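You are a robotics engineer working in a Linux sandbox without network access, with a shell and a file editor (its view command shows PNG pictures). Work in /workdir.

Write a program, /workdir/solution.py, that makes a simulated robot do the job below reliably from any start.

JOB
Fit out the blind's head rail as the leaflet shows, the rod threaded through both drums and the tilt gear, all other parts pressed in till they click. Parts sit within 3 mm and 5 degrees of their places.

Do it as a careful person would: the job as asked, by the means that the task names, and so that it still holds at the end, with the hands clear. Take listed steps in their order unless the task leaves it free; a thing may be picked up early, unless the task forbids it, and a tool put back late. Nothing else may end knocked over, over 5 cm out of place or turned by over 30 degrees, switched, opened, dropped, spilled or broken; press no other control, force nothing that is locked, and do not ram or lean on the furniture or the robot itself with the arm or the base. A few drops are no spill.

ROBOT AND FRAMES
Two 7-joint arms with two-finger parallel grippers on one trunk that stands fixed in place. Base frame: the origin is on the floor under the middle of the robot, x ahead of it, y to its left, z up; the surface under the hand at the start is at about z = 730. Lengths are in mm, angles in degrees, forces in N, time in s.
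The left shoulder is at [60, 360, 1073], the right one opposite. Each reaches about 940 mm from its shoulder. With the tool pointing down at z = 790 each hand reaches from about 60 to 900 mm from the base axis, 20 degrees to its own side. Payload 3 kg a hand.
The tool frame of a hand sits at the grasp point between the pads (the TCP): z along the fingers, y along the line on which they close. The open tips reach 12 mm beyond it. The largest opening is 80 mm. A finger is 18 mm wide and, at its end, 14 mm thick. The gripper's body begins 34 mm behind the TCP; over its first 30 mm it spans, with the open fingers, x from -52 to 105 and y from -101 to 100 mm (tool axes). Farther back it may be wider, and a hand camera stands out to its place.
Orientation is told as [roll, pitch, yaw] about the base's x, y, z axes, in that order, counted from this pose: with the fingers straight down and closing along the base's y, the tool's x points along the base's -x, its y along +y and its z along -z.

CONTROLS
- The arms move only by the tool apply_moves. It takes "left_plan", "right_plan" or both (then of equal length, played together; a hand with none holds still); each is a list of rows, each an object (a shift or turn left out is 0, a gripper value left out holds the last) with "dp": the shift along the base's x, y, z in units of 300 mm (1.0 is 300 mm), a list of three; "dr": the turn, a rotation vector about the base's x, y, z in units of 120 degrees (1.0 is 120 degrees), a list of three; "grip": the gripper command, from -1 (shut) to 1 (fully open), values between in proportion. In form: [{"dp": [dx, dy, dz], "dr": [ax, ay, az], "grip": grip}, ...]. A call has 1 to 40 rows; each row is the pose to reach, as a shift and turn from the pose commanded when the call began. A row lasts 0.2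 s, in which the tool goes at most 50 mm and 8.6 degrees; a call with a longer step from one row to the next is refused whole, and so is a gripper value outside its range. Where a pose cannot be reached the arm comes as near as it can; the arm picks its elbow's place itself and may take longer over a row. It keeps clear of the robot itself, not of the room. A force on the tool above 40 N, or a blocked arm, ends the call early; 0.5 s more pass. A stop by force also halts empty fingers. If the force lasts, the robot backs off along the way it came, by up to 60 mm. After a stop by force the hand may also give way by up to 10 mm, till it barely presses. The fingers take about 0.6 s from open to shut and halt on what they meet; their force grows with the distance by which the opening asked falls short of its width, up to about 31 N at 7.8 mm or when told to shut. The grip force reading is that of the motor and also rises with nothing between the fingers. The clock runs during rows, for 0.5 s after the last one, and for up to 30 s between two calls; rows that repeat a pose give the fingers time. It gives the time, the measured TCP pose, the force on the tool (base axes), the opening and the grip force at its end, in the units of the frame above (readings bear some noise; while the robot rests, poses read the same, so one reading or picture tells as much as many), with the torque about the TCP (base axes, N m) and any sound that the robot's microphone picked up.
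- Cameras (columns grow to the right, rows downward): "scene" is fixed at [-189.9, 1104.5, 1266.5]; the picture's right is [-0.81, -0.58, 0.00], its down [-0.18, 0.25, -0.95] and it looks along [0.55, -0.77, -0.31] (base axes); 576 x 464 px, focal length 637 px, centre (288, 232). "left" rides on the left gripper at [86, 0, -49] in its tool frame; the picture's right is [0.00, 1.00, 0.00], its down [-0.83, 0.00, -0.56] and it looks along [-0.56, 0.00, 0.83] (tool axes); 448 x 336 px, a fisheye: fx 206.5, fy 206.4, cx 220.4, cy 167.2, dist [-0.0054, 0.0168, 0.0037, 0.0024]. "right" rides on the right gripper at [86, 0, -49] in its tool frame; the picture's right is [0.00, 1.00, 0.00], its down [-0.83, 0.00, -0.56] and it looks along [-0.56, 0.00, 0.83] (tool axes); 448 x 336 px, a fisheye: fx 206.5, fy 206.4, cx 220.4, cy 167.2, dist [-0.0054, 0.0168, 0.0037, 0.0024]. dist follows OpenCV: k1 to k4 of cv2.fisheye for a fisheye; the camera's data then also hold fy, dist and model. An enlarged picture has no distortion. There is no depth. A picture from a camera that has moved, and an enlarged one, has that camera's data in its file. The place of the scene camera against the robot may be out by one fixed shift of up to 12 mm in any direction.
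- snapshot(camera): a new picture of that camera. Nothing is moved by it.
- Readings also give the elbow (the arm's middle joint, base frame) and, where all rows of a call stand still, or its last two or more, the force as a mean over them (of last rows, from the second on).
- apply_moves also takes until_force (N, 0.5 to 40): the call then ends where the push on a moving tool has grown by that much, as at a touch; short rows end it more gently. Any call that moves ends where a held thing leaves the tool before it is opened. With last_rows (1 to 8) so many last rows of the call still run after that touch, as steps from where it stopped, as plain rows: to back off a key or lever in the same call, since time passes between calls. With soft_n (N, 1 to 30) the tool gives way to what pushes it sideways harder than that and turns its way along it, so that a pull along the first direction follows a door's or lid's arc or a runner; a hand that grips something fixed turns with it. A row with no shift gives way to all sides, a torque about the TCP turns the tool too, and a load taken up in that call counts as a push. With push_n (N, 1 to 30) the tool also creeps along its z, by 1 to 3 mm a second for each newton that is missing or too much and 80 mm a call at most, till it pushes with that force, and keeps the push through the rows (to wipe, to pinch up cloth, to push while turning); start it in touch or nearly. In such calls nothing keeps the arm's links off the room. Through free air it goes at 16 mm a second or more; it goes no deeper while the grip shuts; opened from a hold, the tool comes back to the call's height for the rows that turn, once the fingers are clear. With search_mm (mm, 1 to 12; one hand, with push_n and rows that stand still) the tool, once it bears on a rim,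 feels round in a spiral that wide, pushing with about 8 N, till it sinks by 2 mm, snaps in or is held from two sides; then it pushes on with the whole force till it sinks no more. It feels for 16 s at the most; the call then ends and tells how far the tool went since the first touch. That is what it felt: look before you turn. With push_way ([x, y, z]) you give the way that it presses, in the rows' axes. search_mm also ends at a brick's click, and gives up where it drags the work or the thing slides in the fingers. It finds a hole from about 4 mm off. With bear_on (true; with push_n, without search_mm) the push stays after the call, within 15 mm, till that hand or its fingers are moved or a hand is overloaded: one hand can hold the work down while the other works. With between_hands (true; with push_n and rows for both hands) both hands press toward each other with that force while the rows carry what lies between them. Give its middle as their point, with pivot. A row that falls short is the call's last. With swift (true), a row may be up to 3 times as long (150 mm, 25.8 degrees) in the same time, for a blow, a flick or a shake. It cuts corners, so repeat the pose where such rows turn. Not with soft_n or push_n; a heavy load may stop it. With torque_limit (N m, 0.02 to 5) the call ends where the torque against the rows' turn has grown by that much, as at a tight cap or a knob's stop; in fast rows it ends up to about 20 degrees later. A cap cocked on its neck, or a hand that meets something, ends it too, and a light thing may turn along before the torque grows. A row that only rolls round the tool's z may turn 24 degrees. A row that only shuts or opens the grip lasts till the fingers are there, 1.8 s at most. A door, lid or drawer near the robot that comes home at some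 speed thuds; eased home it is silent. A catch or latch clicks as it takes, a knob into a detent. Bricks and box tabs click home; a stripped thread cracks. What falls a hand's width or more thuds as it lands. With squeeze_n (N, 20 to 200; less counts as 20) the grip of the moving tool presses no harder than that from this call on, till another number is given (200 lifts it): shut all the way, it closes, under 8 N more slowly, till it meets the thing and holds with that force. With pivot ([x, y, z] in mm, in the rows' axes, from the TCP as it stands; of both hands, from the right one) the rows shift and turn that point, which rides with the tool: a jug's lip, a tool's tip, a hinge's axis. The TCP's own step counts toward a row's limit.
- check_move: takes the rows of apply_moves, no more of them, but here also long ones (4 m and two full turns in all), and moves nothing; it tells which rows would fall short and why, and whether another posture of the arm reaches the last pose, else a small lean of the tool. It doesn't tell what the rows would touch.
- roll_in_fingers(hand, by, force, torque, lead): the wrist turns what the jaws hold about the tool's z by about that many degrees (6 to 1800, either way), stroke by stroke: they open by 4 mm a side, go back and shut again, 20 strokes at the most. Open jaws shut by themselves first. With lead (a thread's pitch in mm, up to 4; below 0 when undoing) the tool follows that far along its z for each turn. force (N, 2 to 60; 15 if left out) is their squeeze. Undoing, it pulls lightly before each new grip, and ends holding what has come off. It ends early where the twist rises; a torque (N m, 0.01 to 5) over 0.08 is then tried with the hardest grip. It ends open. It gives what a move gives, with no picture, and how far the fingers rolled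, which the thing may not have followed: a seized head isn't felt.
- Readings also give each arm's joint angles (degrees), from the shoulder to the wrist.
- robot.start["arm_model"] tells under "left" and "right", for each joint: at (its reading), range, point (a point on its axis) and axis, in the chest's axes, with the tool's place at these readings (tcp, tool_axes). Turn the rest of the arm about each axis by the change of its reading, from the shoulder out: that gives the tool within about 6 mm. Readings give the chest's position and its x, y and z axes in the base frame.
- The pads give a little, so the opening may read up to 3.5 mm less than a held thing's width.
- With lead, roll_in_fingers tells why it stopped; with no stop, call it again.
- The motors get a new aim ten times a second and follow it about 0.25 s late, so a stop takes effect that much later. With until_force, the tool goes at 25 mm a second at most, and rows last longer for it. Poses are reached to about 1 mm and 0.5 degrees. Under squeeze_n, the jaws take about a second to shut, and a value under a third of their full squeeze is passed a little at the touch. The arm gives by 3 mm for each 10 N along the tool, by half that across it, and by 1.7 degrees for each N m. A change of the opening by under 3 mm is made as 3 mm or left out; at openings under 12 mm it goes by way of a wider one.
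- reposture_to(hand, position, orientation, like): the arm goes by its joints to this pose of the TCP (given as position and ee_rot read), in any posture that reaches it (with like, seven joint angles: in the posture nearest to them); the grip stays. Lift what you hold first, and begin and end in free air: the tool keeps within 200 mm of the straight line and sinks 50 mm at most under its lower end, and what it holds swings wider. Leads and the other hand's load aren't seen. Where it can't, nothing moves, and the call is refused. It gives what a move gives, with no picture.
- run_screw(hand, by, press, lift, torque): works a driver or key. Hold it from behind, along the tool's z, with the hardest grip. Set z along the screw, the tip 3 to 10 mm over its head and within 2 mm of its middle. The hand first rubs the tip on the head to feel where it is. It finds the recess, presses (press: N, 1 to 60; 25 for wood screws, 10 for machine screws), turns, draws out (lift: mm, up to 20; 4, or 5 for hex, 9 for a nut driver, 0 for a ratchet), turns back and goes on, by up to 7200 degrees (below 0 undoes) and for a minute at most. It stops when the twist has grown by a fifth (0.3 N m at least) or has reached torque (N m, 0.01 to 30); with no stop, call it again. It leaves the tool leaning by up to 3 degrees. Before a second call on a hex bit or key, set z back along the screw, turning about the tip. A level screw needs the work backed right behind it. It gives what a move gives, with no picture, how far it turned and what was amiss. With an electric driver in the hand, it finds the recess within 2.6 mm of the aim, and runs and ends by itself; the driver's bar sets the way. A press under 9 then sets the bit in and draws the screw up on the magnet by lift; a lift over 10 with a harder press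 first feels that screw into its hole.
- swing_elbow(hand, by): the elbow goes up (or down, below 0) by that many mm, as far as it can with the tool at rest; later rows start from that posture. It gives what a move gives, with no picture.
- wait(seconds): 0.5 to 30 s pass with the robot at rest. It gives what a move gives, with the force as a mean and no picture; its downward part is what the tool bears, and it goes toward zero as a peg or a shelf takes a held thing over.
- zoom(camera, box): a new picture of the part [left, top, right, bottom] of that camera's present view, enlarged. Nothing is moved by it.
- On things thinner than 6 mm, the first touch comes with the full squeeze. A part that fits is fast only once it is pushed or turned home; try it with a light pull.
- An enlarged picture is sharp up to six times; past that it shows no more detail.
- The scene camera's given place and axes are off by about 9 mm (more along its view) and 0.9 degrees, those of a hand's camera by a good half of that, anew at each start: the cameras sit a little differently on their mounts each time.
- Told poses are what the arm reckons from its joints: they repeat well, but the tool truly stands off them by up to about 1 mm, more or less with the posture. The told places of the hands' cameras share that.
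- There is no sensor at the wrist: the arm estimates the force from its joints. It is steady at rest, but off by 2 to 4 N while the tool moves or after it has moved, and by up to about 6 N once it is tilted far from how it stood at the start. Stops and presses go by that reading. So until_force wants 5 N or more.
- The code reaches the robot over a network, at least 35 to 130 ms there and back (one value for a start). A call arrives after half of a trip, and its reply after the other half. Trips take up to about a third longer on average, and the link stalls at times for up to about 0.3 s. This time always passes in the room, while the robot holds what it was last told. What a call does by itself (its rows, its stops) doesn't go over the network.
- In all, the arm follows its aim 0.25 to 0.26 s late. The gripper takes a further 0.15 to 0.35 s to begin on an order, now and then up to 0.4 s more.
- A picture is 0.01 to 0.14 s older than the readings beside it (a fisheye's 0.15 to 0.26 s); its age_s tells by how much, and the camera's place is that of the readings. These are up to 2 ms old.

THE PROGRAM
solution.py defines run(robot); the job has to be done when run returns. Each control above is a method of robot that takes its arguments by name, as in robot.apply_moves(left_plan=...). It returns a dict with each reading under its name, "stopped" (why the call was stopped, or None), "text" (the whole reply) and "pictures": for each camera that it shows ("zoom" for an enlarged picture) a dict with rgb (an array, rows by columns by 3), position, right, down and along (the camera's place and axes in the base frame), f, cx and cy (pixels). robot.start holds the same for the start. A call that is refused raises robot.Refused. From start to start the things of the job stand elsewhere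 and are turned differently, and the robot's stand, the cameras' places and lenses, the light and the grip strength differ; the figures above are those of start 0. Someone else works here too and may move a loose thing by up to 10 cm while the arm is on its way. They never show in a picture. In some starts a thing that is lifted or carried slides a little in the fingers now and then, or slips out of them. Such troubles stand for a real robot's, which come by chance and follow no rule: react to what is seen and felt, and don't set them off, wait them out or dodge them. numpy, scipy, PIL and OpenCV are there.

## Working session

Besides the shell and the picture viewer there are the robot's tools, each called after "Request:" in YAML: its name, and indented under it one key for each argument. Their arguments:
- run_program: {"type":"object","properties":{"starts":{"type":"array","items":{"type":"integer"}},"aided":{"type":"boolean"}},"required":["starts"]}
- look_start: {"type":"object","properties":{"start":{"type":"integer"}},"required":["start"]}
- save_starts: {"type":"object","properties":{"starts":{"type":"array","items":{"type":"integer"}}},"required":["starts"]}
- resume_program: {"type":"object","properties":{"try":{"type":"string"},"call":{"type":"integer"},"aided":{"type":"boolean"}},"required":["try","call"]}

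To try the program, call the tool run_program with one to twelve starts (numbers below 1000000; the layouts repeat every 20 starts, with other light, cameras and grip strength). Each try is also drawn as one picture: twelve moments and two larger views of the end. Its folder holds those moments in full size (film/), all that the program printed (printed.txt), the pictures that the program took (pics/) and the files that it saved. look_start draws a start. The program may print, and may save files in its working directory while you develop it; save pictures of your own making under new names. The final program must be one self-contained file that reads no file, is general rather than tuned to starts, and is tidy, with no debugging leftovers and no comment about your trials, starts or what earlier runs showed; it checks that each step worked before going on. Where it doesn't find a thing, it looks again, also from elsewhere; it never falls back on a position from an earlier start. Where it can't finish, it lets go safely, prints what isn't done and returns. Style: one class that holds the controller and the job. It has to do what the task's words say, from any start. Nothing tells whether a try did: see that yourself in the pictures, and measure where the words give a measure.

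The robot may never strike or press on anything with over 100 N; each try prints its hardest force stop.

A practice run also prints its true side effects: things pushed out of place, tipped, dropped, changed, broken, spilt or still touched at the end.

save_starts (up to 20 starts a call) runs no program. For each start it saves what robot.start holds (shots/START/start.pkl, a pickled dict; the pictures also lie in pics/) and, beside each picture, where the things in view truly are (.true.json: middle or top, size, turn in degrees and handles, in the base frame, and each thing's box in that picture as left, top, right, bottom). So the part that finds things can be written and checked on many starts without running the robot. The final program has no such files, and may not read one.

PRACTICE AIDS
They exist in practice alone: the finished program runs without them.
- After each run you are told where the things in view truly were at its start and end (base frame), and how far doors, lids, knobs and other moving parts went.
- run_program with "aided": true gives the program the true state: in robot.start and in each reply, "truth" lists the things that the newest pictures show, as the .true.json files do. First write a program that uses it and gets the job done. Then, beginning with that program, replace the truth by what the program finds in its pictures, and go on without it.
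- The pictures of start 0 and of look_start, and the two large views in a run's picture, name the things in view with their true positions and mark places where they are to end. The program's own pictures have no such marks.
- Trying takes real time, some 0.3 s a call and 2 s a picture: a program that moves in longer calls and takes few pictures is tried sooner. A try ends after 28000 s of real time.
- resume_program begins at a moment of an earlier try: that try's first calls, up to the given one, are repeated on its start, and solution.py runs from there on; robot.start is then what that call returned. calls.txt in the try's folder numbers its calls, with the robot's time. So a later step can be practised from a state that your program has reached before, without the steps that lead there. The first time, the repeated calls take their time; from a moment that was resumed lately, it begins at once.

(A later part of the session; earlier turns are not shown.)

View /workdir/dev/out/b.png

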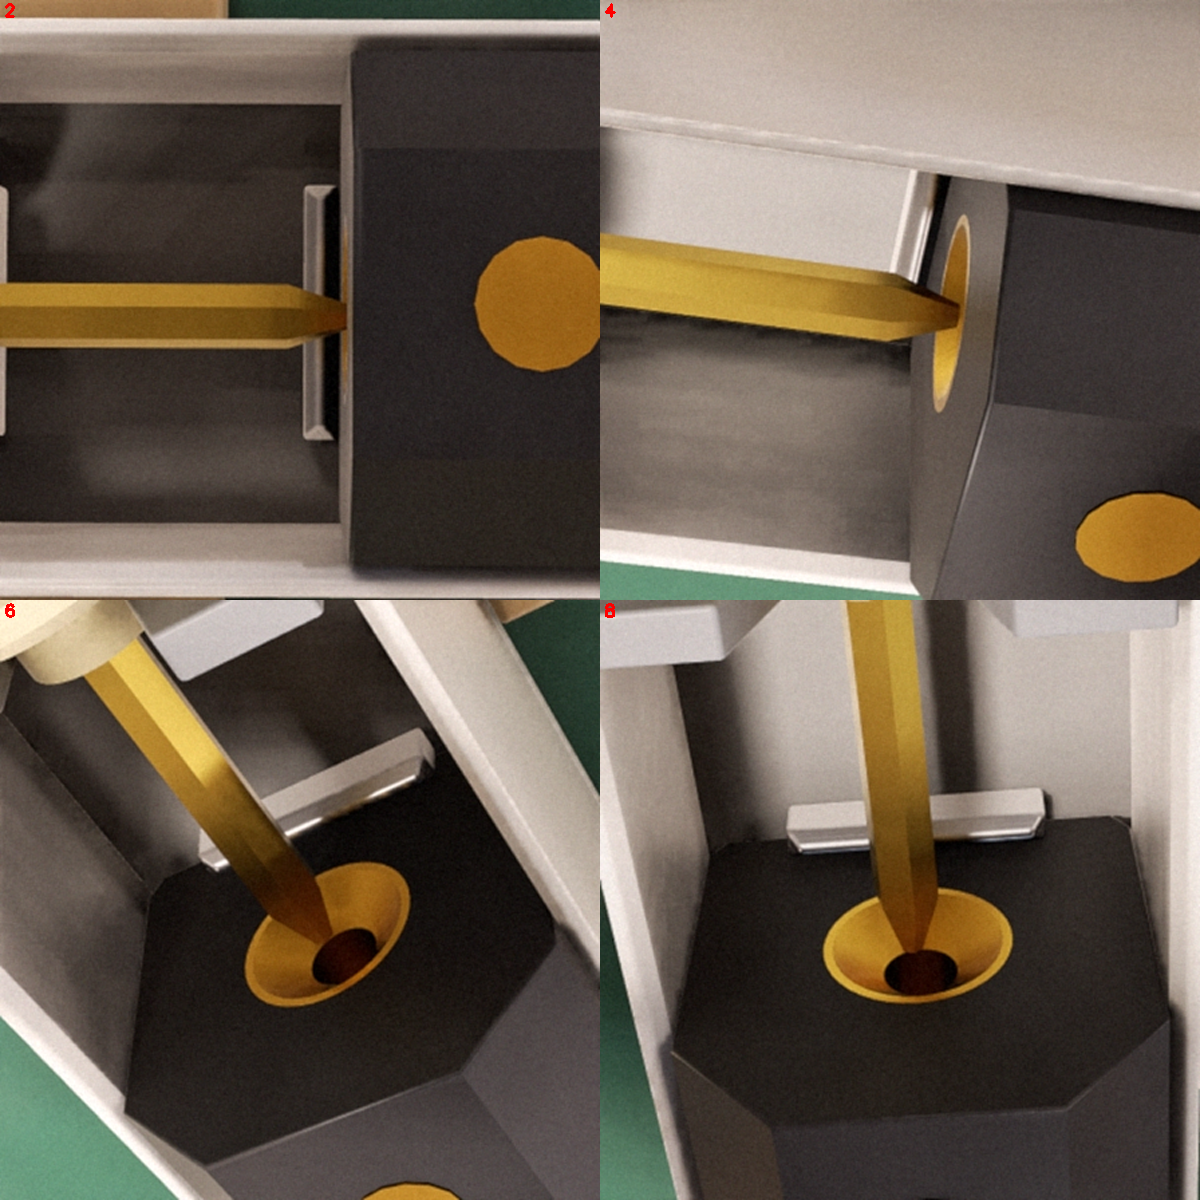

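```bash
cd /workdir && wc -l dev/src/*.py && cat dev/src/60_steps.py
```

```text
  171 dev/src/10_geom.py
  114 dev/src/20_models.py
  442 dev/src/30_vision.py
   87 dev/src/40_grips.py
  131 dev/src/45_plans.py
  308 dev/src/50_job.py
  437 dev/src/60_steps.py
 1690 total

    def register(self, view, point):
        """Moves a view's camera so that the rail and the parts in it show where they belong; gives that move."""
        things = [self.rail, *self.fitted]
        centre = shifted(self.rail.pose, point - self.rail.pose[:3, 3])
        others = [*view.blinds, *self.loose, *([self.load()] if self.held else [])]

        def moved(numbers):
            return centre @ pose(numbers[:3], numbers[3:]) @ inverse(centre)

        sightings = [(thing.shape, view, lambda n, place=thing.pose: moved(n) @ place,
                      others + [other for other in things if other is not thing]) for thing in things]
        move = inverse(moved(fit_edges(sightings, (1.5, 1.5, 0.6, 0.15, 0.15, 0.25), (3, 2, 1.5, 1, 1))))
        view.eye = move @ view.eye
        view.blinds = [make_thing(thing.shape, move @ thing.pose) for thing in view.blinds]
        return move

    # ---- taking and letting go

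    def load(self):
        """The held part where it is now."""
        return make_thing(self.held.part.shape, self.tool(self.held.hand) @ self.held.pose, self.held.part.name)

    def choose(self, ways):
        """The first of these transfers that the arm can make; None if there is none."""
        for way in itertools.islice(ways, 16):
            if self.reaches(way.hand, [way.part.pose @ way.grip.pose, way.goal @ way.grip.pose]):
                return way
        return None

    def confirm(self, hand, part):
        """Looks from close by whether the part still lies where it was found, and corrects its pose."""
        view, others = self.zoom(hand, middle_of(part), 60), self.around(part)
        places = [part.pose] + search(part.shape, [part.pose], shift_grid(14, 1), [view], others, part.name, cell=1.0)
        place, score = best_fit(part.shape, places, [view], (1.5,) * 3 + (2,) * 3, others)
        if score < max(0.64 - 0.08 * self.mishaps, 0.45):
            self.forget(part)
            raise RuntimeError('it is no longer where it was found')
        part.pose = settle(part.name, place, [view], others)

    def close_on(self, hand, part, grip):
        """Shuts the fingers; tells whether they then hold the part."""
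        self.set_opening(hand, 0)
        if max(grip.width - 6, 3) < self.opening(hand) < grip.width + 2.5:
            self.forget(part)
            self.held = SimpleNamespace(hand=hand, part=part, pose=inverse(grip.pose), width=grip.width)
        return self.held is not None

    def grasp(self, hand, part, grip, opening):
        """Lowers a hand that waits over the part and closes it on it."""
        take = part.pose @ grip.pose
        self.follow({hand: [take @ pose((0, 0, -APPROACH)), take]}, until_force=GUARD)
        if length(self.tool(hand)[:3, 3] - take[:3, 3]) > 2.5 or not self.close_on(hand, part, grip):
            self.forget(part)
            self.withdraw(hand, opening)
            raise RuntimeError('the fingers did not get hold of it')

    def pick(self, way):
        hand, part = way.hand, way.part
        self.travel(hand, self.raised(part.pose @ way.grip.pose @ pose((0, 0, -APPROACH))), opening=way.opening)
        self.confirm(hand, part)
        if room_for(hand, part.pose @ way.grip.pose, way.opening, self.around()) < 0.5:
            raise RuntimeError('there is no room to take it')
        self.grasp(hand, part, way.grip, way.opening)
        self.move(hand, self.raised(self.tool(hand)))

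    def withdraw(self, hand, opening):
        """Opens a hand and draws it back along its fingers."""
        self.set_opening(hand, opening)
        self.held = None
        back = self.tool(hand) @ pose((0, 0, -APPROACH))
        self.move(hand, back, self.raised(back), step=25)

    def look_in_hand(self, against=None):
        """Measures how the part sits in the fingers; against a point of the rail, if one is given."""
        hand, name, shape = self.held.hand, self.held.part.name, self.held.part.shape
        view = self.zoom(hand, middle_of(self.load()), 55 if against is None else 75)
        place = self.load().pose if against is None else self.register(view, against) @ self.load().pose
        closing = np.arange(3) == np.abs(self.held.pose[1, :3]).argmax()
        firm = (*np.where(closing, 0.6, 1.0), *np.where(closing, 0.5, 0.2))
        slack = (*np.where(closing, 0.6, 4.0), *np.where(closing, 5.0, 0.3))
        fit, score = best_fit(shape, [place], [view], firm, reaches=(4, 3, 2, 1))
        places = [place]
        if score < SURE:
            turned = [place @ pose(shape.middle, closing * angle) @ pose(-shape.middle) for angle in range(-40, 41, 4)]
            turned = [shifted(one, depth * view.eye[:3, 2]) for one in turned for depth in (-8, 0, 8)]
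            shifts = np.outer(np.arange(-18, 18.5), np.cross(view.eye[:3, 2], view.tool[:3, 1]))
            places += search(shape, turned, shifts, [view], view.blinds, name, cell=1.0)
        slid, better = best_fit(shape, places, [view], slack, reaches=(4, 3, 2, 1))
        if better > score + 0.05:
            fit, score = slid, better
        if score < 0.45:
            raise RuntimeError('it does not show between the fingers')
        self.held.pose = inverse(self.tool(hand)) @ (rolled_upright(shape, fit) if name in ROUND and closing[1] else fit)

    def put_down(self, goal, look=True):
        """Lays the held part down in that pose."""
        hand, part = self.held.hand, self.held.part
        self.travel(hand, self.raised(goal @ inverse(self.held.pose)))
        if look:
            self.look_in_hand()
        put = goal @ inverse(self.held.pose)
        self.move(hand, self.raised(put))
        self.follow({hand: [shifted(put, (0, 0, 4))]}, until_force=GUARD)
        if not self.readings['stopped']:
            self.follow({hand: [shifted(put, (0, 0, -1.5))]}, step=2, until_force=GUARD)
        part.pose = goal
        self.loose.append(part)
        self.withdraw(hand, self.held.width + RELEASE + 3)

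    def rearrange(self, part, near):
        """Moves a part to a free spot, standing if that can be done in one go; tells whether it could."""
        others = self.around(part)
        spots = free_spots(self.board, others, near)
        for turn in better_turns(part):
            way = self.choose(transfers(part, turning_grips(part, turn), stands_on(part.shape, turn, spots), others))
            if way:
                self.pick(way)
                self.put_down(way.goal)
                return True
        return False

    def free_hand(self):
        """Lets go of what is still held after a mishap: back where it came from, a threaded rod where it is."""
        hand, load = self.held.hand, self.load()
        self.set_opening(hand, 0)
        if load.name == 'rod' and self.is_threaded(load):
            self.loose.append(load)
            self.withdraw(hand, 15)
        elif self.opening(hand) > 3:
            self.put_down(self.held.part.pose, look=False)
        else:
            self.lost = load
            self.withdraw(hand, 0)

    # ---- fitting parts

    def place_in_rail(self, kind, y):
        lift = {'drum': ROD_HEIGHT - SHAPES['drum'].middle[2], 'rod': ROD_HEIGHT}.get(kind, 0)
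        return self.rail.pose @ pose((0, y, FLOOR + lift))

    def press(self, hand):
        """Presses straight down, slowly, till the hand bears firmly."""
        borne = max(self.readings[f'{hand}_wrist_force'][2], 0)
        self.follow({hand: [shifted(self.tool(hand), (0, 0, -18))]}, step=1.0, until_force=max(PRESS - borne, GUARD))

    def seat(self, goal):
        """Presses the held part into its place in the rail and lets go of it."""
        hand, part, width = self.held.hand, self.held.part, self.held.width
        for _ in range(3):
            self.travel(hand, self.raised(goal @ inverse(self.held.pose)))
            self.look_in_hand(against=goal[:3, 3])
            put = goal @ inverse(self.held.pose)
            if room_for(hand, put, width + RELEASE, self.around()) < -1:
                raise RuntimeError('it has slid too far in the fingers')
            self.trim(hand, shifted(put, (0, 0, OVER_RAIL_Z - goal[2, 3])))
            self.follow({hand: [shifted(put, (0, 0, 4))]}, until_force=GUARD)
            if self.opening(hand) < width - 6:
                raise RuntimeError('it has slipped out of the fingers')
            if self.tool(hand)[2, 3] < put[2, 3] + 8:
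                break
        else:
            raise RuntimeError('it does not go into the rail')
        self.press(hand)
        self.withdraw(hand, width + RELEASE)

    def misfit(self, hand, part):
        """How far a part is seen from its place in the rail: 1 is the most that may pass."""
        view = self.zoom(hand, middle_of(part), 75)
        self.register(view, middle_of(part))
        others = self.around(part)
        places = [shifted(part.pose, (0, 0, rise)) for rise in (0, 4, 8)]
        place, score = best_fit(part.shape, places, [view], (0.5, 0.5, 3, 2, 2 * (part.name not in ROUND), 1), others, (3, 2, 1, 1))
        if score < 0.45 or colour_share(part.name, place, [view], others) < 0.2:
            return np.inf
        return max(length(carry(place, part.shape.middle) - middle_of(part)) / 2.5,
                   length(turn_of(inverse(part.pose) @ place)) / 4)

    def push_home(self, hand, part):
        """Presses on a part in the rail with the shut fingertips."""
        top = FLOOR if part.name == 'cradle' else part.shape.high[2]
        tools = [part.pose @ pose((0, 0, top + 12), (0, 0, yaw)) @ DOWN for yaw in (0, 90, 180, 270)]
        raised = [shifted(tool, (0, 0, 3)) for tool in tools]
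        tool = min(raised, key=lambda one: effort(hand, one) - 2 * min(room_for(hand, one, 0, self.around()), 2))
        self.travel(hand, self.raised(tool), opening=0)
        self.follow({hand: [tool]}, until_force=GUARD)
        self.press(hand)
        self.withdraw(hand, 0)

    def loose_part(self, kind):
        """The loose part of that kind that lies farthest to the left, where the rail is filled first."""
        if kind in self.missing():
            self.survey(kind)
        parts = [thing for thing in self.loose if thing.name == kind]
        if not parts:
            raise RuntimeError('it is not in sight')
        return max(parts, key=lambda part: part.pose[1, 3])

    def fit(self, kind, y):
        """Fits a part, first standing it up or clearing the way to it if need be."""
        goal = self.place_in_rail(kind, y)
        for _ in range(5):
            part = self.loose_part(kind)
            for hand in HANDS:
                self.unwind(hand)
            goals = [(goal, 0), (goal @ pose(turn=(0, 0, 180)), 0)]
            way = self.choose(transfers(part, seating_grips(kind), goals, self.around(part)))
            if way:
                break
            nearest = sorted(self.loose, key=lambda thing: length(middle_of(thing) - middle_of(part)))[:3]
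            if not any(self.rearrange(thing, goal[:3, 3]) for thing in nearest if thing.name != 'rod'):
                raise RuntimeError('it lies where no hand can take it')
        else:
            raise RuntimeError('it could not be stood up')
        self.pick(way)
        clicks = self.clicks
        self.seat(way.goal)
        part = make_thing(part.shape, way.goal, kind)
        misfit = self.misfit(way.hand, part)
        if self.clicks == clicks and misfit < np.inf and (misfit > 1 or kind != 'drum'):
            self.push_home(way.hand, part)
            misfit = self.misfit(way.hand, part)
        if self.clicks == clicks and misfit > 1:
            self.lost = part
            raise RuntimeError('it is not home')
        self.fitted.append(part)

    # ---- threading the rod

    def tip_of(self, rod):
        """The rod's leading end: off the line of the drums in x and z, and along the rail in y."""
        return carry(inverse(self.place_in_rail('rod', 0)) @ rod.pose, (0, ROD_HALF, 0))

    def is_threaded(self, rod):
        """Whether the rod runs into the first drum."""
        x, y, z = carry(inverse(rod.pose) @ self.place_in_rail('rod', DRUM_MOUTHS[0]), (0, 0, 0))
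        return np.hypot(x, z) < 6 and abs(y) < ROD_HALF - 2

    def measure_rod(self, rod, y):
        """Corrects the loose rod's pose from the side and from over that y of it, where the right hand then waits."""
        others, spot = self.around(rod), carry(rod.pose, (0, y, 0))
        self.look_at('right', carry(rod.pose, (0, -70, 0)), 200, heading(rod.pose[:, 0]), 58)
        side, rear = self.zoom('right', spot, 110), self.zoom('right', carry(rod.pose, (0, -ROD_HALF, 0)), 70)
        self.travel('right', self.raised(rod.pose @ rod_grip(y).pose @ pose((0, 0, -APPROACH))), opening=30)
        views = [side, rear, self.zoom('right', carry(rod.pose, (0, y - 40, 0)), 110)]
        moves = box(range(-12, 13, 3), (0,), range(-21, 40, 3))
        turns = [pose(turn=(pitch, 0, yaw)) for pitch in np.arange(-9, 10, 1.5) for yaw in (-3, -1.5, 0, 1.5, 3)]
        place = rod_on_colour([rod.pose @ pose(move) @ turn for move in moves for turn in turns], views)
        place = refine(rod.shape, place, views, (4, 0, 4, 2, 0, 2), others, (5, 3, 2, 1), slack=0.4)
        if agreement(rod.shape, place, views, others) < 0.45:
            self.forget(rod)
            raise RuntimeError('it is no longer where it was found')
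        rod.pose = place @ pose((0, rod_end(rear, place, -1), 0))

    def take_rod(self):
        """Grips the rod with the right hand: a little behind its middle, or farther back once it is in both drums."""
        rod = self.loose_part('rod')
        if rod.pose[:3, 1] @ self.rail.pose[:3, 1] < 0:
            rod.pose = rod.pose @ pose(turn=(0, 0, 180))
        y = LAST_GRIP_Y if self.is_threaded(rod) and self.tip_of(rod)[1] > DRUM_MOUTHS[1] + 15 else FIRST_GRIP_Y
        self.unwind('right')
        self.measure_rod(rod, y)
        options = [(rod.pose @ pose(turn=(0, roll, 0)), rod_grip(y, ROD_GRIP_HEIGHT + lift), opening)
                   for lift in (0, 1.5, 3) for roll in (0, 15, 30, -15, -30) for opening in (24, 15)]
        rooms = [min(room_for('right', place @ grip.pose, opening, self.around(rod)), 1.5) for place, grip, opening in options]
        if max(rooms) < 0:
            raise RuntimeError('there is no room to take it')
        rod.pose, grip, opening = options[int(np.argmax(rooms))]
        self.move('right', self.raised(rod.pose @ grip.pose @ pose((0, 0, -APPROACH))), opening=opening)
        self.grasp('right', rod, grip, opening)

    def rod_tool(self, tip, rise=0.0):
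        """The right hand's pose that holds the rod on the line of the drums, its leading end at that y of the rail."""
        return shifted(self.place_in_rail('rod', tip - ROD_HALF), (0, 0, rise)) @ inverse(self.held.pose)

    def carry_rod(self, tip, rise=0.0, swing=(0, 0, 0)):
        """Moves the held rod gently, swung a little about the fingers if asked; tells whether it got there."""
        arrived = self.follow({'right': [self.rod_tool(tip, rise) @ pose(turn=swing)]}, step=5, until_force=GUARD)
        if self.opening('right') < 3:
            raise RuntimeError('it has slipped out of the fingers')
        return arrived

    def feed_rod(self, mouth):
        """Feeds the rod's end into a funnel, feeling round where it catches; tells whether it went in."""
        for pitch, yaw in ((0, 0), (0, 0), (0, 0.4), (0, -0.4), (0.5, 0), (-0.5, 0), (0, 0.8), (0, -0.8)):
            self.carry_rod(mouth - 10, swing=(0, pitch, yaw))
            self.trim('right', self.rod_tool(mouth - 10) @ pose(turn=(0, pitch, yaw)))
            if self.carry_rod(mouth + 27, swing=(0, pitch, yaw)):
                return True
        self.carry_rod(mouth - 20)
        return False

    def watch_rod(self, tip):
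        """Puts the left camera where it sees that y of the rail from the side, well away from the right arm."""
        eye = self.place_in_rail('rod', tip) @ pose((150, 150, 205))
        self.move('left', *self.route('left', self.tool('left'), viewing(eye[:3, 3], 0, heading(eye[:, 0]), 95)), opening=80)

    def sight_rod(self):
        """Measures the held rod against the rail, from behind and from the side."""
        rod, tool = self.load(), self.tool('right')
        points = {'right': carry(tool, (-25, 0, 20)), 'left': carry(rod.pose, (0, ROD_HALF - 30, 0))}
        views = [self.zoom(hand, point, 85) for hand, point in points.items()]
        moves = [self.register(view, point) for view, point in zip(views, points.values())]
        places = [moves[0] @ tool @ pose(turn=(0, pivot, 0)) @ self.held.pose for pivot in np.arange(-15, 15.1, 0.25)]
        place = rod_on_colour(places, views[1:])
        place = place @ pose((0, rod_end(views[1], place, 1), 0))
        place = refine(rod.shape, place, views, (1, 2, 1, 1, 0, 1), self.around(), (4, 3, 2, 1, 1), slack=0.2)
        if min(agreement(rod.shape, place, [view], self.around()) for view in views) < 0.35:
            raise RuntimeError('it does not show where it is held')
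        self.held.pose = inverse(tool) @ place

    def enter(self, mouth):
        """Aims the rod's end at a funnel by sight and feeds it in."""
        self.watch_rod(mouth - 20)
        for _ in range(2):
            for _ in range(3):
                self.carry_rod(mouth - 20)
                self.sight_rod()
                if length(self.tip_of(self.load())[::2]) < 1.5:
                    break
            if self.feed_rod(mouth):
                return
        raise RuntimeError('its end does not go in')

    def regrip_rod(self):
        """Slides the fingers back along the threaded rod and grips it there."""
        rod, grip = self.load(), rod_grip(LAST_GRIP_Y)
        rod.pose = self.place_in_rail('rod', self.tip_of(rod)[1] - ROD_HALF)
        self.set_opening('right', 15)
        self.held = None
        self.loose.append(rod)
        if not self.follow({'right': [rod.pose @ grip.pose]}, until_force=GUARD) or not self.close_on('right', rod, grip):
            self.withdraw('right', 15)
            raise RuntimeError('the fingers did not get hold of it again')

    def threaded_tip(self, expected):
        """Where along the rail the threaded rod's leading end is, by where the right camera sees its rear end."""
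        place = self.place_in_rail('rod', expected - ROD_HALF)
        rear = carry(place, (0, 15 - ROD_HALF, 0))
        view = self.zoom('right', rear, 70)
        self.register(view, rear)
        return expected + rod_end(view, place, -1)

    def push_rod_home(self):
        """Pushes the rod on through the gear to its place and lets go of it."""
        if self.tip_of(self.load())[1] < GEAR_MOUTH + 20 and not self.feed_rod(GEAR_MOUTH):
            self.enter(GEAR_MOUTH)
        self.carry_rod(ROD_HALF - 6)
        for _ in range(4):
            expected = self.tip_of(self.load())[1]
            tip = self.threaded_tip(expected)
            self.held.pose = self.held.pose @ pose((0, tip - expected, 0))
            if abs(tip - ROD_HALF) < 1:
                break
            self.carry_rod(ROD_HALF)
        self.withdraw('right', 15)

    def thread_rod(self):
        """Feeds the rod in from the lock's end, through both drums and the gear, in two strokes."""
        self.take_rod()
        if not self.is_threaded(self.load()):
            self.move('right', *self.route('right', self.tool('right'), self.rod_tool(DRUM_MOUTHS[0] - 20, 45)))
            self.watch_rod(DRUM_MOUTHS[0] - 20)
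            self.sight_rod()
            self.carry_rod(DRUM_MOUTHS[0] - 20, rise=30)
            self.enter(DRUM_MOUTHS[0])
        if self.tip_of(self.load())[1] < DRUM_MOUTHS[1] + 15:
            self.enter(DRUM_MOUTHS[1])
            self.park('left')
            self.regrip_rod()
        self.push_rod_home()
        self.look_at('right', self.place_in_rail('rod', -ROD_HALF)[:3, 3], 190, heading(self.rail.pose[:, 0]), 68)
        off = self.threaded_tip(ROD_HALF) - ROD_HALF
        rod = make_thing(SHAPES['rod'], self.place_in_rail('rod', off), 'rod')
        if abs(off) > 2.2:
            self.loose.append(rod)
            raise RuntimeError('it is not home')
        self.fitted.append(rod)

    # ---- the job

    def do_step(self, kind, y):
        """Does one step of the leaflet, starting it over after a mishap."""
        for self.mishaps in range(7):
            try:
                if self.held:
                    self.free_hand()
                return self.thread_rod() if kind == 'rod' else self.fit(kind, y)
            except RuntimeError as trouble:
                print(f'{NAMES[kind]}: {trouble}')
        raise RuntimeError(f'the {NAMES[kind]} could not be fitted')

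    def inspect(self):
        """Looks over the fitted rail and presses home what stands proud; gives the parts that stay out of place."""
        faults = []
        for hand in HANDS:
            for part in self.fitted:
                if (carry(inverse(self.rail.pose), middle_of(part))[1] > 50) == (hand == 'left'):
                    self.look_at(hand, carry(self.rail.pose, (0, 110 * SIDE[hand], 20)), 230, heading(self.rail.pose[:, 0]), 70)
                    misfit = self.misfit(hand, part)
                    if 1 < misfit < np.inf and part.name not in ROUND:
                        self.push_home(hand, part)
                        misfit = self.misfit(hand, part)
                    if misfit > 1:
                        faults.append(part.name)
        return faults

    def clear_hands(self):
        """Lets go of anything still held, on the board if nothing better works, and parks both hands."""
        if self.held:
            with contextlib.suppress(RuntimeError, self.robot.Refused):
                self.free_hand()
        with contextlib.suppress(RuntimeError, self.robot.Refused):
            if self.held:
                hand = self.held.hand
                self.follow({hand: [shifted(self.tool(hand), (0, 0, -150))]}, until_force=GUARD)
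                self.withdraw(hand, self.held.width + RELEASE)
            for hand in HANDS if self.board else ():
                self.park(hand)

    def work(self):
        faults = []
        try:
            self.prepare()
            while self.steps:
                self.do_step(*self.steps[0])
                self.steps.pop(0)
            faults = self.inspect()
        except (RuntimeError, self.robot.Refused) as trouble:
            print(f'Stopped: {trouble}')
        self.clear_hands()
        undone = [NAMES[kind] for kind in faults + [kind for kind, _ in self.steps]]
        print('Not done: ' + ', '.join(undone) if undone else 'The head rail is fitted out.')


def run(robot):
    RailFitter(robot).work()
```

```bash
cd /workdir && cat dev/mk_test.py && echo ------- && cat dev/out/body.py && echo ------ && cat dev/rec.py && echo ----- && cat dev/run_job.py && echo ---- && cat dev/build.py
```

```text
"""usage: mk_test.py run step_index body.py  -> solution.py that restores that step's state and runs body(job, rec)"""
import sys,pickle,subprocess
run,k,body=sys.argv[1],int(sys.argv[2]),sys.argv[3]
st=pickle.load(open(f'/workdir/runs/{run}/state.pkl','rb'))
i,s=list(st['states'].items())[k]
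s.pop('readings')
def plain(x):
    import numpy as np
    if isinstance(x,np.ndarray): return 'np.array('+repr(x.tolist())+')'
    if isinstance(x,dict): return '{'+','.join(f'{a!r}:{plain(b)}' for a,b in x.items())+'}'
    if isinstance(x,list): return '['+','.join(map(plain,x))+']'
    if isinstance(x,tuple): return '('+','.join(map(plain,x))+',)'
    return repr(x.item() if hasattr(x,'item') else x)
open('/workdir/dev/out/resume.py','w').write(f'\n_RESUME=_pk.dumps({plain(s)})\n'+(open(body).read() if body!='-' else ''))
subprocess.run(['python3','/workdir/dev/build.py','/workdir/dev/rec.py','/workdir/dev/run_job.py','/workdir/dev/out/resume.py'])
print('state of call',i)
-------
def _BODY(job, rec):
    rod = [t for t in job.loose if t.name == 'rod'][0]; job.forget(rod)
    job.held = SimpleNamespace(hand='right', part=rod, pose=inverse(job.tool('right')) @ job.place_in_rail('rod', 163.3 - ROD_HALF), width=6.5)
    p = job.place_in_rail('rod', 160)[:3, 3]
    for dist, bearing, dip in ((170, 0, 92), (150, 10, 50), (170, 60, 50), (170, 85, 55)):
        try:
            job.move('left', *job.route('left', job.tool('left'), viewing(p, dist, bearing, dip)), opening=80)
            job.zoom('left', p, 30)
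        except RuntimeError as e: print(e)
------


# ---- development recorder
import pickle as _pk, time as _tm
_LIMIT = 1000
class _Rec:
    def __init__(s, robot):
        s._r = robot; s.start = robot.start; s.Refused = robot.Refused; s.log = []; s.f = open('log.txt', 'w'); s.t0 = _tm.time()
        s._keep('start', {}, robot.start); s.truth = {}; s.t = 0
    def _keep(s, name, kw, o):
        o = dict(o); P = {}
        for k, p in (o.get('pictures') or {}).items():
            p = dict(p); p['rgb'] = cv2.imencode('.png', np.asarray(p['rgb'], np.uint8))[1]; P[k] = p
        o['pictures'] = P
        s.log.append((name, kw, o))
    def say(s, *a):
        s.f.write(f'[{len(s.log) - 1}] ' + ' '.join(map(str, a)) + '\n'); s.f.flush()
    def __getattr__(s, name):
        def call(**kw):
            if s.t > _LIMIT: raise TimeoutError('practice time is over')
            try: o = getattr(s._r, name)(**kw)
            except s.Refused as e:
                s.log.append((name, kw, dict(refused=str(e)))); s.say('REFUSED', name, str(e)[:300]); raise
            s._keep(name, kw, o)
            if name == 'reposture_to': s.say('  reposture', kw['hand'], o[kw['hand'] + '_joint angles'], o['stopped'])
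            if name in ('apply_moves', 'wait'):
                s.t = o['t']
                ex = [l for l in o['text'].split('\n') if l.startswith('heard') or 'out of reach' in l]
                for h in ('left', 'right'):
                    if h + '_plan' in kw:
                        op = {k: v for k, v in kw.items() if not k.endswith('_plan')}
                        s.say(f"  t{o['t']} {h[0].upper()} n{len(kw[h + '_plan'])} p{o[h + '_position']} r{o[h + '_ee_rot']} F{o[h + '_wrist_force']} o{o[h + '_opening']}", op or '', ex or '', (o['stopped'] or '').replace('the force on the tool', 'force')[:110])
            elif name == 'check_move': s.say('  check', o['text'][:400].replace('\n', ' | '))
            return o
        return call
    def dump(s):
        _pk.dump(s.log, open('calls.pkl', 'wb')); s.say('real', round(_tm.time() - s.t0), 'sim', s.t)
def _fmt(x):
    if isinstance(x, np.ndarray) and x.shape == (4, 4): return f'<{x[:3, 3].round(1).tolist()} {turn_of(x).round(1).tolist()}>'
    if isinstance(x, np.ndarray): return str(x.round(2).tolist()) if x.size < 12 else '[..]'
    if isinstance(x, (float, np.floating)): return f'{x:.2f}'
    if isinstance(x, (list, tuple)): return '(' + ', '.join(_fmt(i) for i in x) + ')' if len(x) < 8 else '(..)'
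    if isinstance(x, SimpleNamespace):
        if hasattr(x, 'rgb'): return 'view'
        if hasattr(x, 'planes'): return next(k for k, v in SHAPES.items() if v is x)
        return '{' + ' '.join(f'{k}={_fmt(v)}' for k, v in vars(x).items() if k not in ('views', 'shape', 'part', 'goal')) + '}'
    if isinstance(x, dict): return '{..}'
    return str(x)
def _trace(rec, holder, names, nargs=2):
    for n in names:
        f = holder.get(n) if isinstance(holder, dict) else getattr(holder, n, None)
        if f is None: continue
        def w(*a, _f=f, _n=n, **k):
            t = _tm.process_time()
            try: r = _f(*a, **k)
            except RuntimeError as e:
                rec.say(_n, 'RAISED', e); raise
            rec.say(_n, *[_fmt(x) for x in a[:nargs]], '->', _fmt(r), f'{_tm.process_time() - t:.1f}s')
            return r
        if isinstance(holder, dict): holder[n] = w
        else: setattr(holder, n, w)
-----
def _state(job):
    th = lambda L: [(t.name, t.pose) for t in L]
    lens = {h: {k: v for k, v in vars(w).items() if k in ('eye', 'tool', 'lens', 'centre', 'focal')} for h, w in job.lenses.items()}
    return dict(mounts=job.mounts, casts=job.casts, things=[(t.name, t.pose, 0) for t in job.fixtures], loose=th(job.loose), fitted=th(job.fitted), steps=list(job.steps), lenses=lens)
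def _restore(job, st):
    mk = lambda L: [make_thing(SHAPES[t[0]], np.array(t[1]), t[0]) for t in L]
    job.mounts, job.casts, job.steps = st['mounts'], st['casts'], st['steps']
    job.fixtures, job.loose, job.fitted = mk(st['things']), mk(st['loose']), mk(st['fitted'])
    job.board, job.rail, job.rests, job.table = job.fixtures[:4]
    job.lenses = {h: SimpleNamespace(rgb=np.zeros((336, 448, 3), np.uint8), **w) for h, w in st['lenses'].items()}
    job.prepare = lambda: None
    if st.get('readings'): job.readings = st['readings']
def run(robot):
    import builtins, traceback
    rec = _Rec(robot); job = RailFitter(rec); states = {}
    if '_RESUME' in globals(): _restore(job, _pk.loads(_RESUME))
    def say(*a): builtins.print(*a); rec.say('PRINT', *a)
    globals()['print'] = say
    _trace(rec, globals(), ['identify'], 2); _trace(rec, globals(), ['likely_spots', 'best_fit', 'rod_end', 'leaflet_from', 'rod_from'], 0)
    _trace(rec, job, ['calibrate', 'register', 'misfit', 'choose', 'confirm', 'push_home', 'rearrange', 'free_hand', 'take_rod', 'inspect', 'threaded_tip'], 0)
    look = job.look_in_hand
    def look2(**k):
        before = job.held.pose; look(**k); rec.say('in hand', job.held.part.name, 'moved by', _fmt(pose(-job.held.part.shape.middle) @ inverse(before) @ job.held.pose @ pose(job.held.part.shape.middle)))
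    job.look_in_hand = look2
    sight = job.sight_rod
    def sight2():
        sight(); rec.say('sight_rod tip', _fmt(job.tip_of(job.load())), 'held', _fmt(inverse(job.held.pose)))
    job.sight_rod = sight2
    survey = job.survey
    def survey2(kinds):
        survey(kinds)
        for t in job.loose: rec.say('FOUND', t.name, _fmt(middle_of(t)), _fmt(turn_of(t.pose)), _fmt(getattr(t, 'score', 0)))
    job.survey = survey2
    step = job.do_step
    def step2(kind, y):
        states[len(rec.log) - 1] = _pk.loads(_pk.dumps({**_state(job), 'readings': {k: v for k, v in job.readings.items() if k not in ('pictures', 'truth')}}))
        rec.say('STEP', kind, y)
        if globals().get('_STOP') == kind: raise RuntimeError('practice ends here')
        return step(kind, y)
    job.do_step = step2
    try: _BODY(job, rec) if "_BODY" in globals() else job.work()
    except Exception as e: rec.say(traceback.format_exc()); builtins.print('CRASH', repr(e)[:200])
    finally:
        _pk.dump({**_state(job), 'states': states}, open('state.pkl', 'wb')); rec.dump()
----
import glob,sys
src=''.join(open(f).read() for f in sorted(glob.glob('/workdir/dev/src/*.py')))
open('/workdir/dev/sol.py','w').write(src.rstrip()+'\n')
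if len(sys.argv)>1:
    extra=''.join(open(f).read() for f in sys.argv[1:] if f!='clean')
    open('/workdir/solution.py','w').write(src.rstrip()+'\n'+extra)
```

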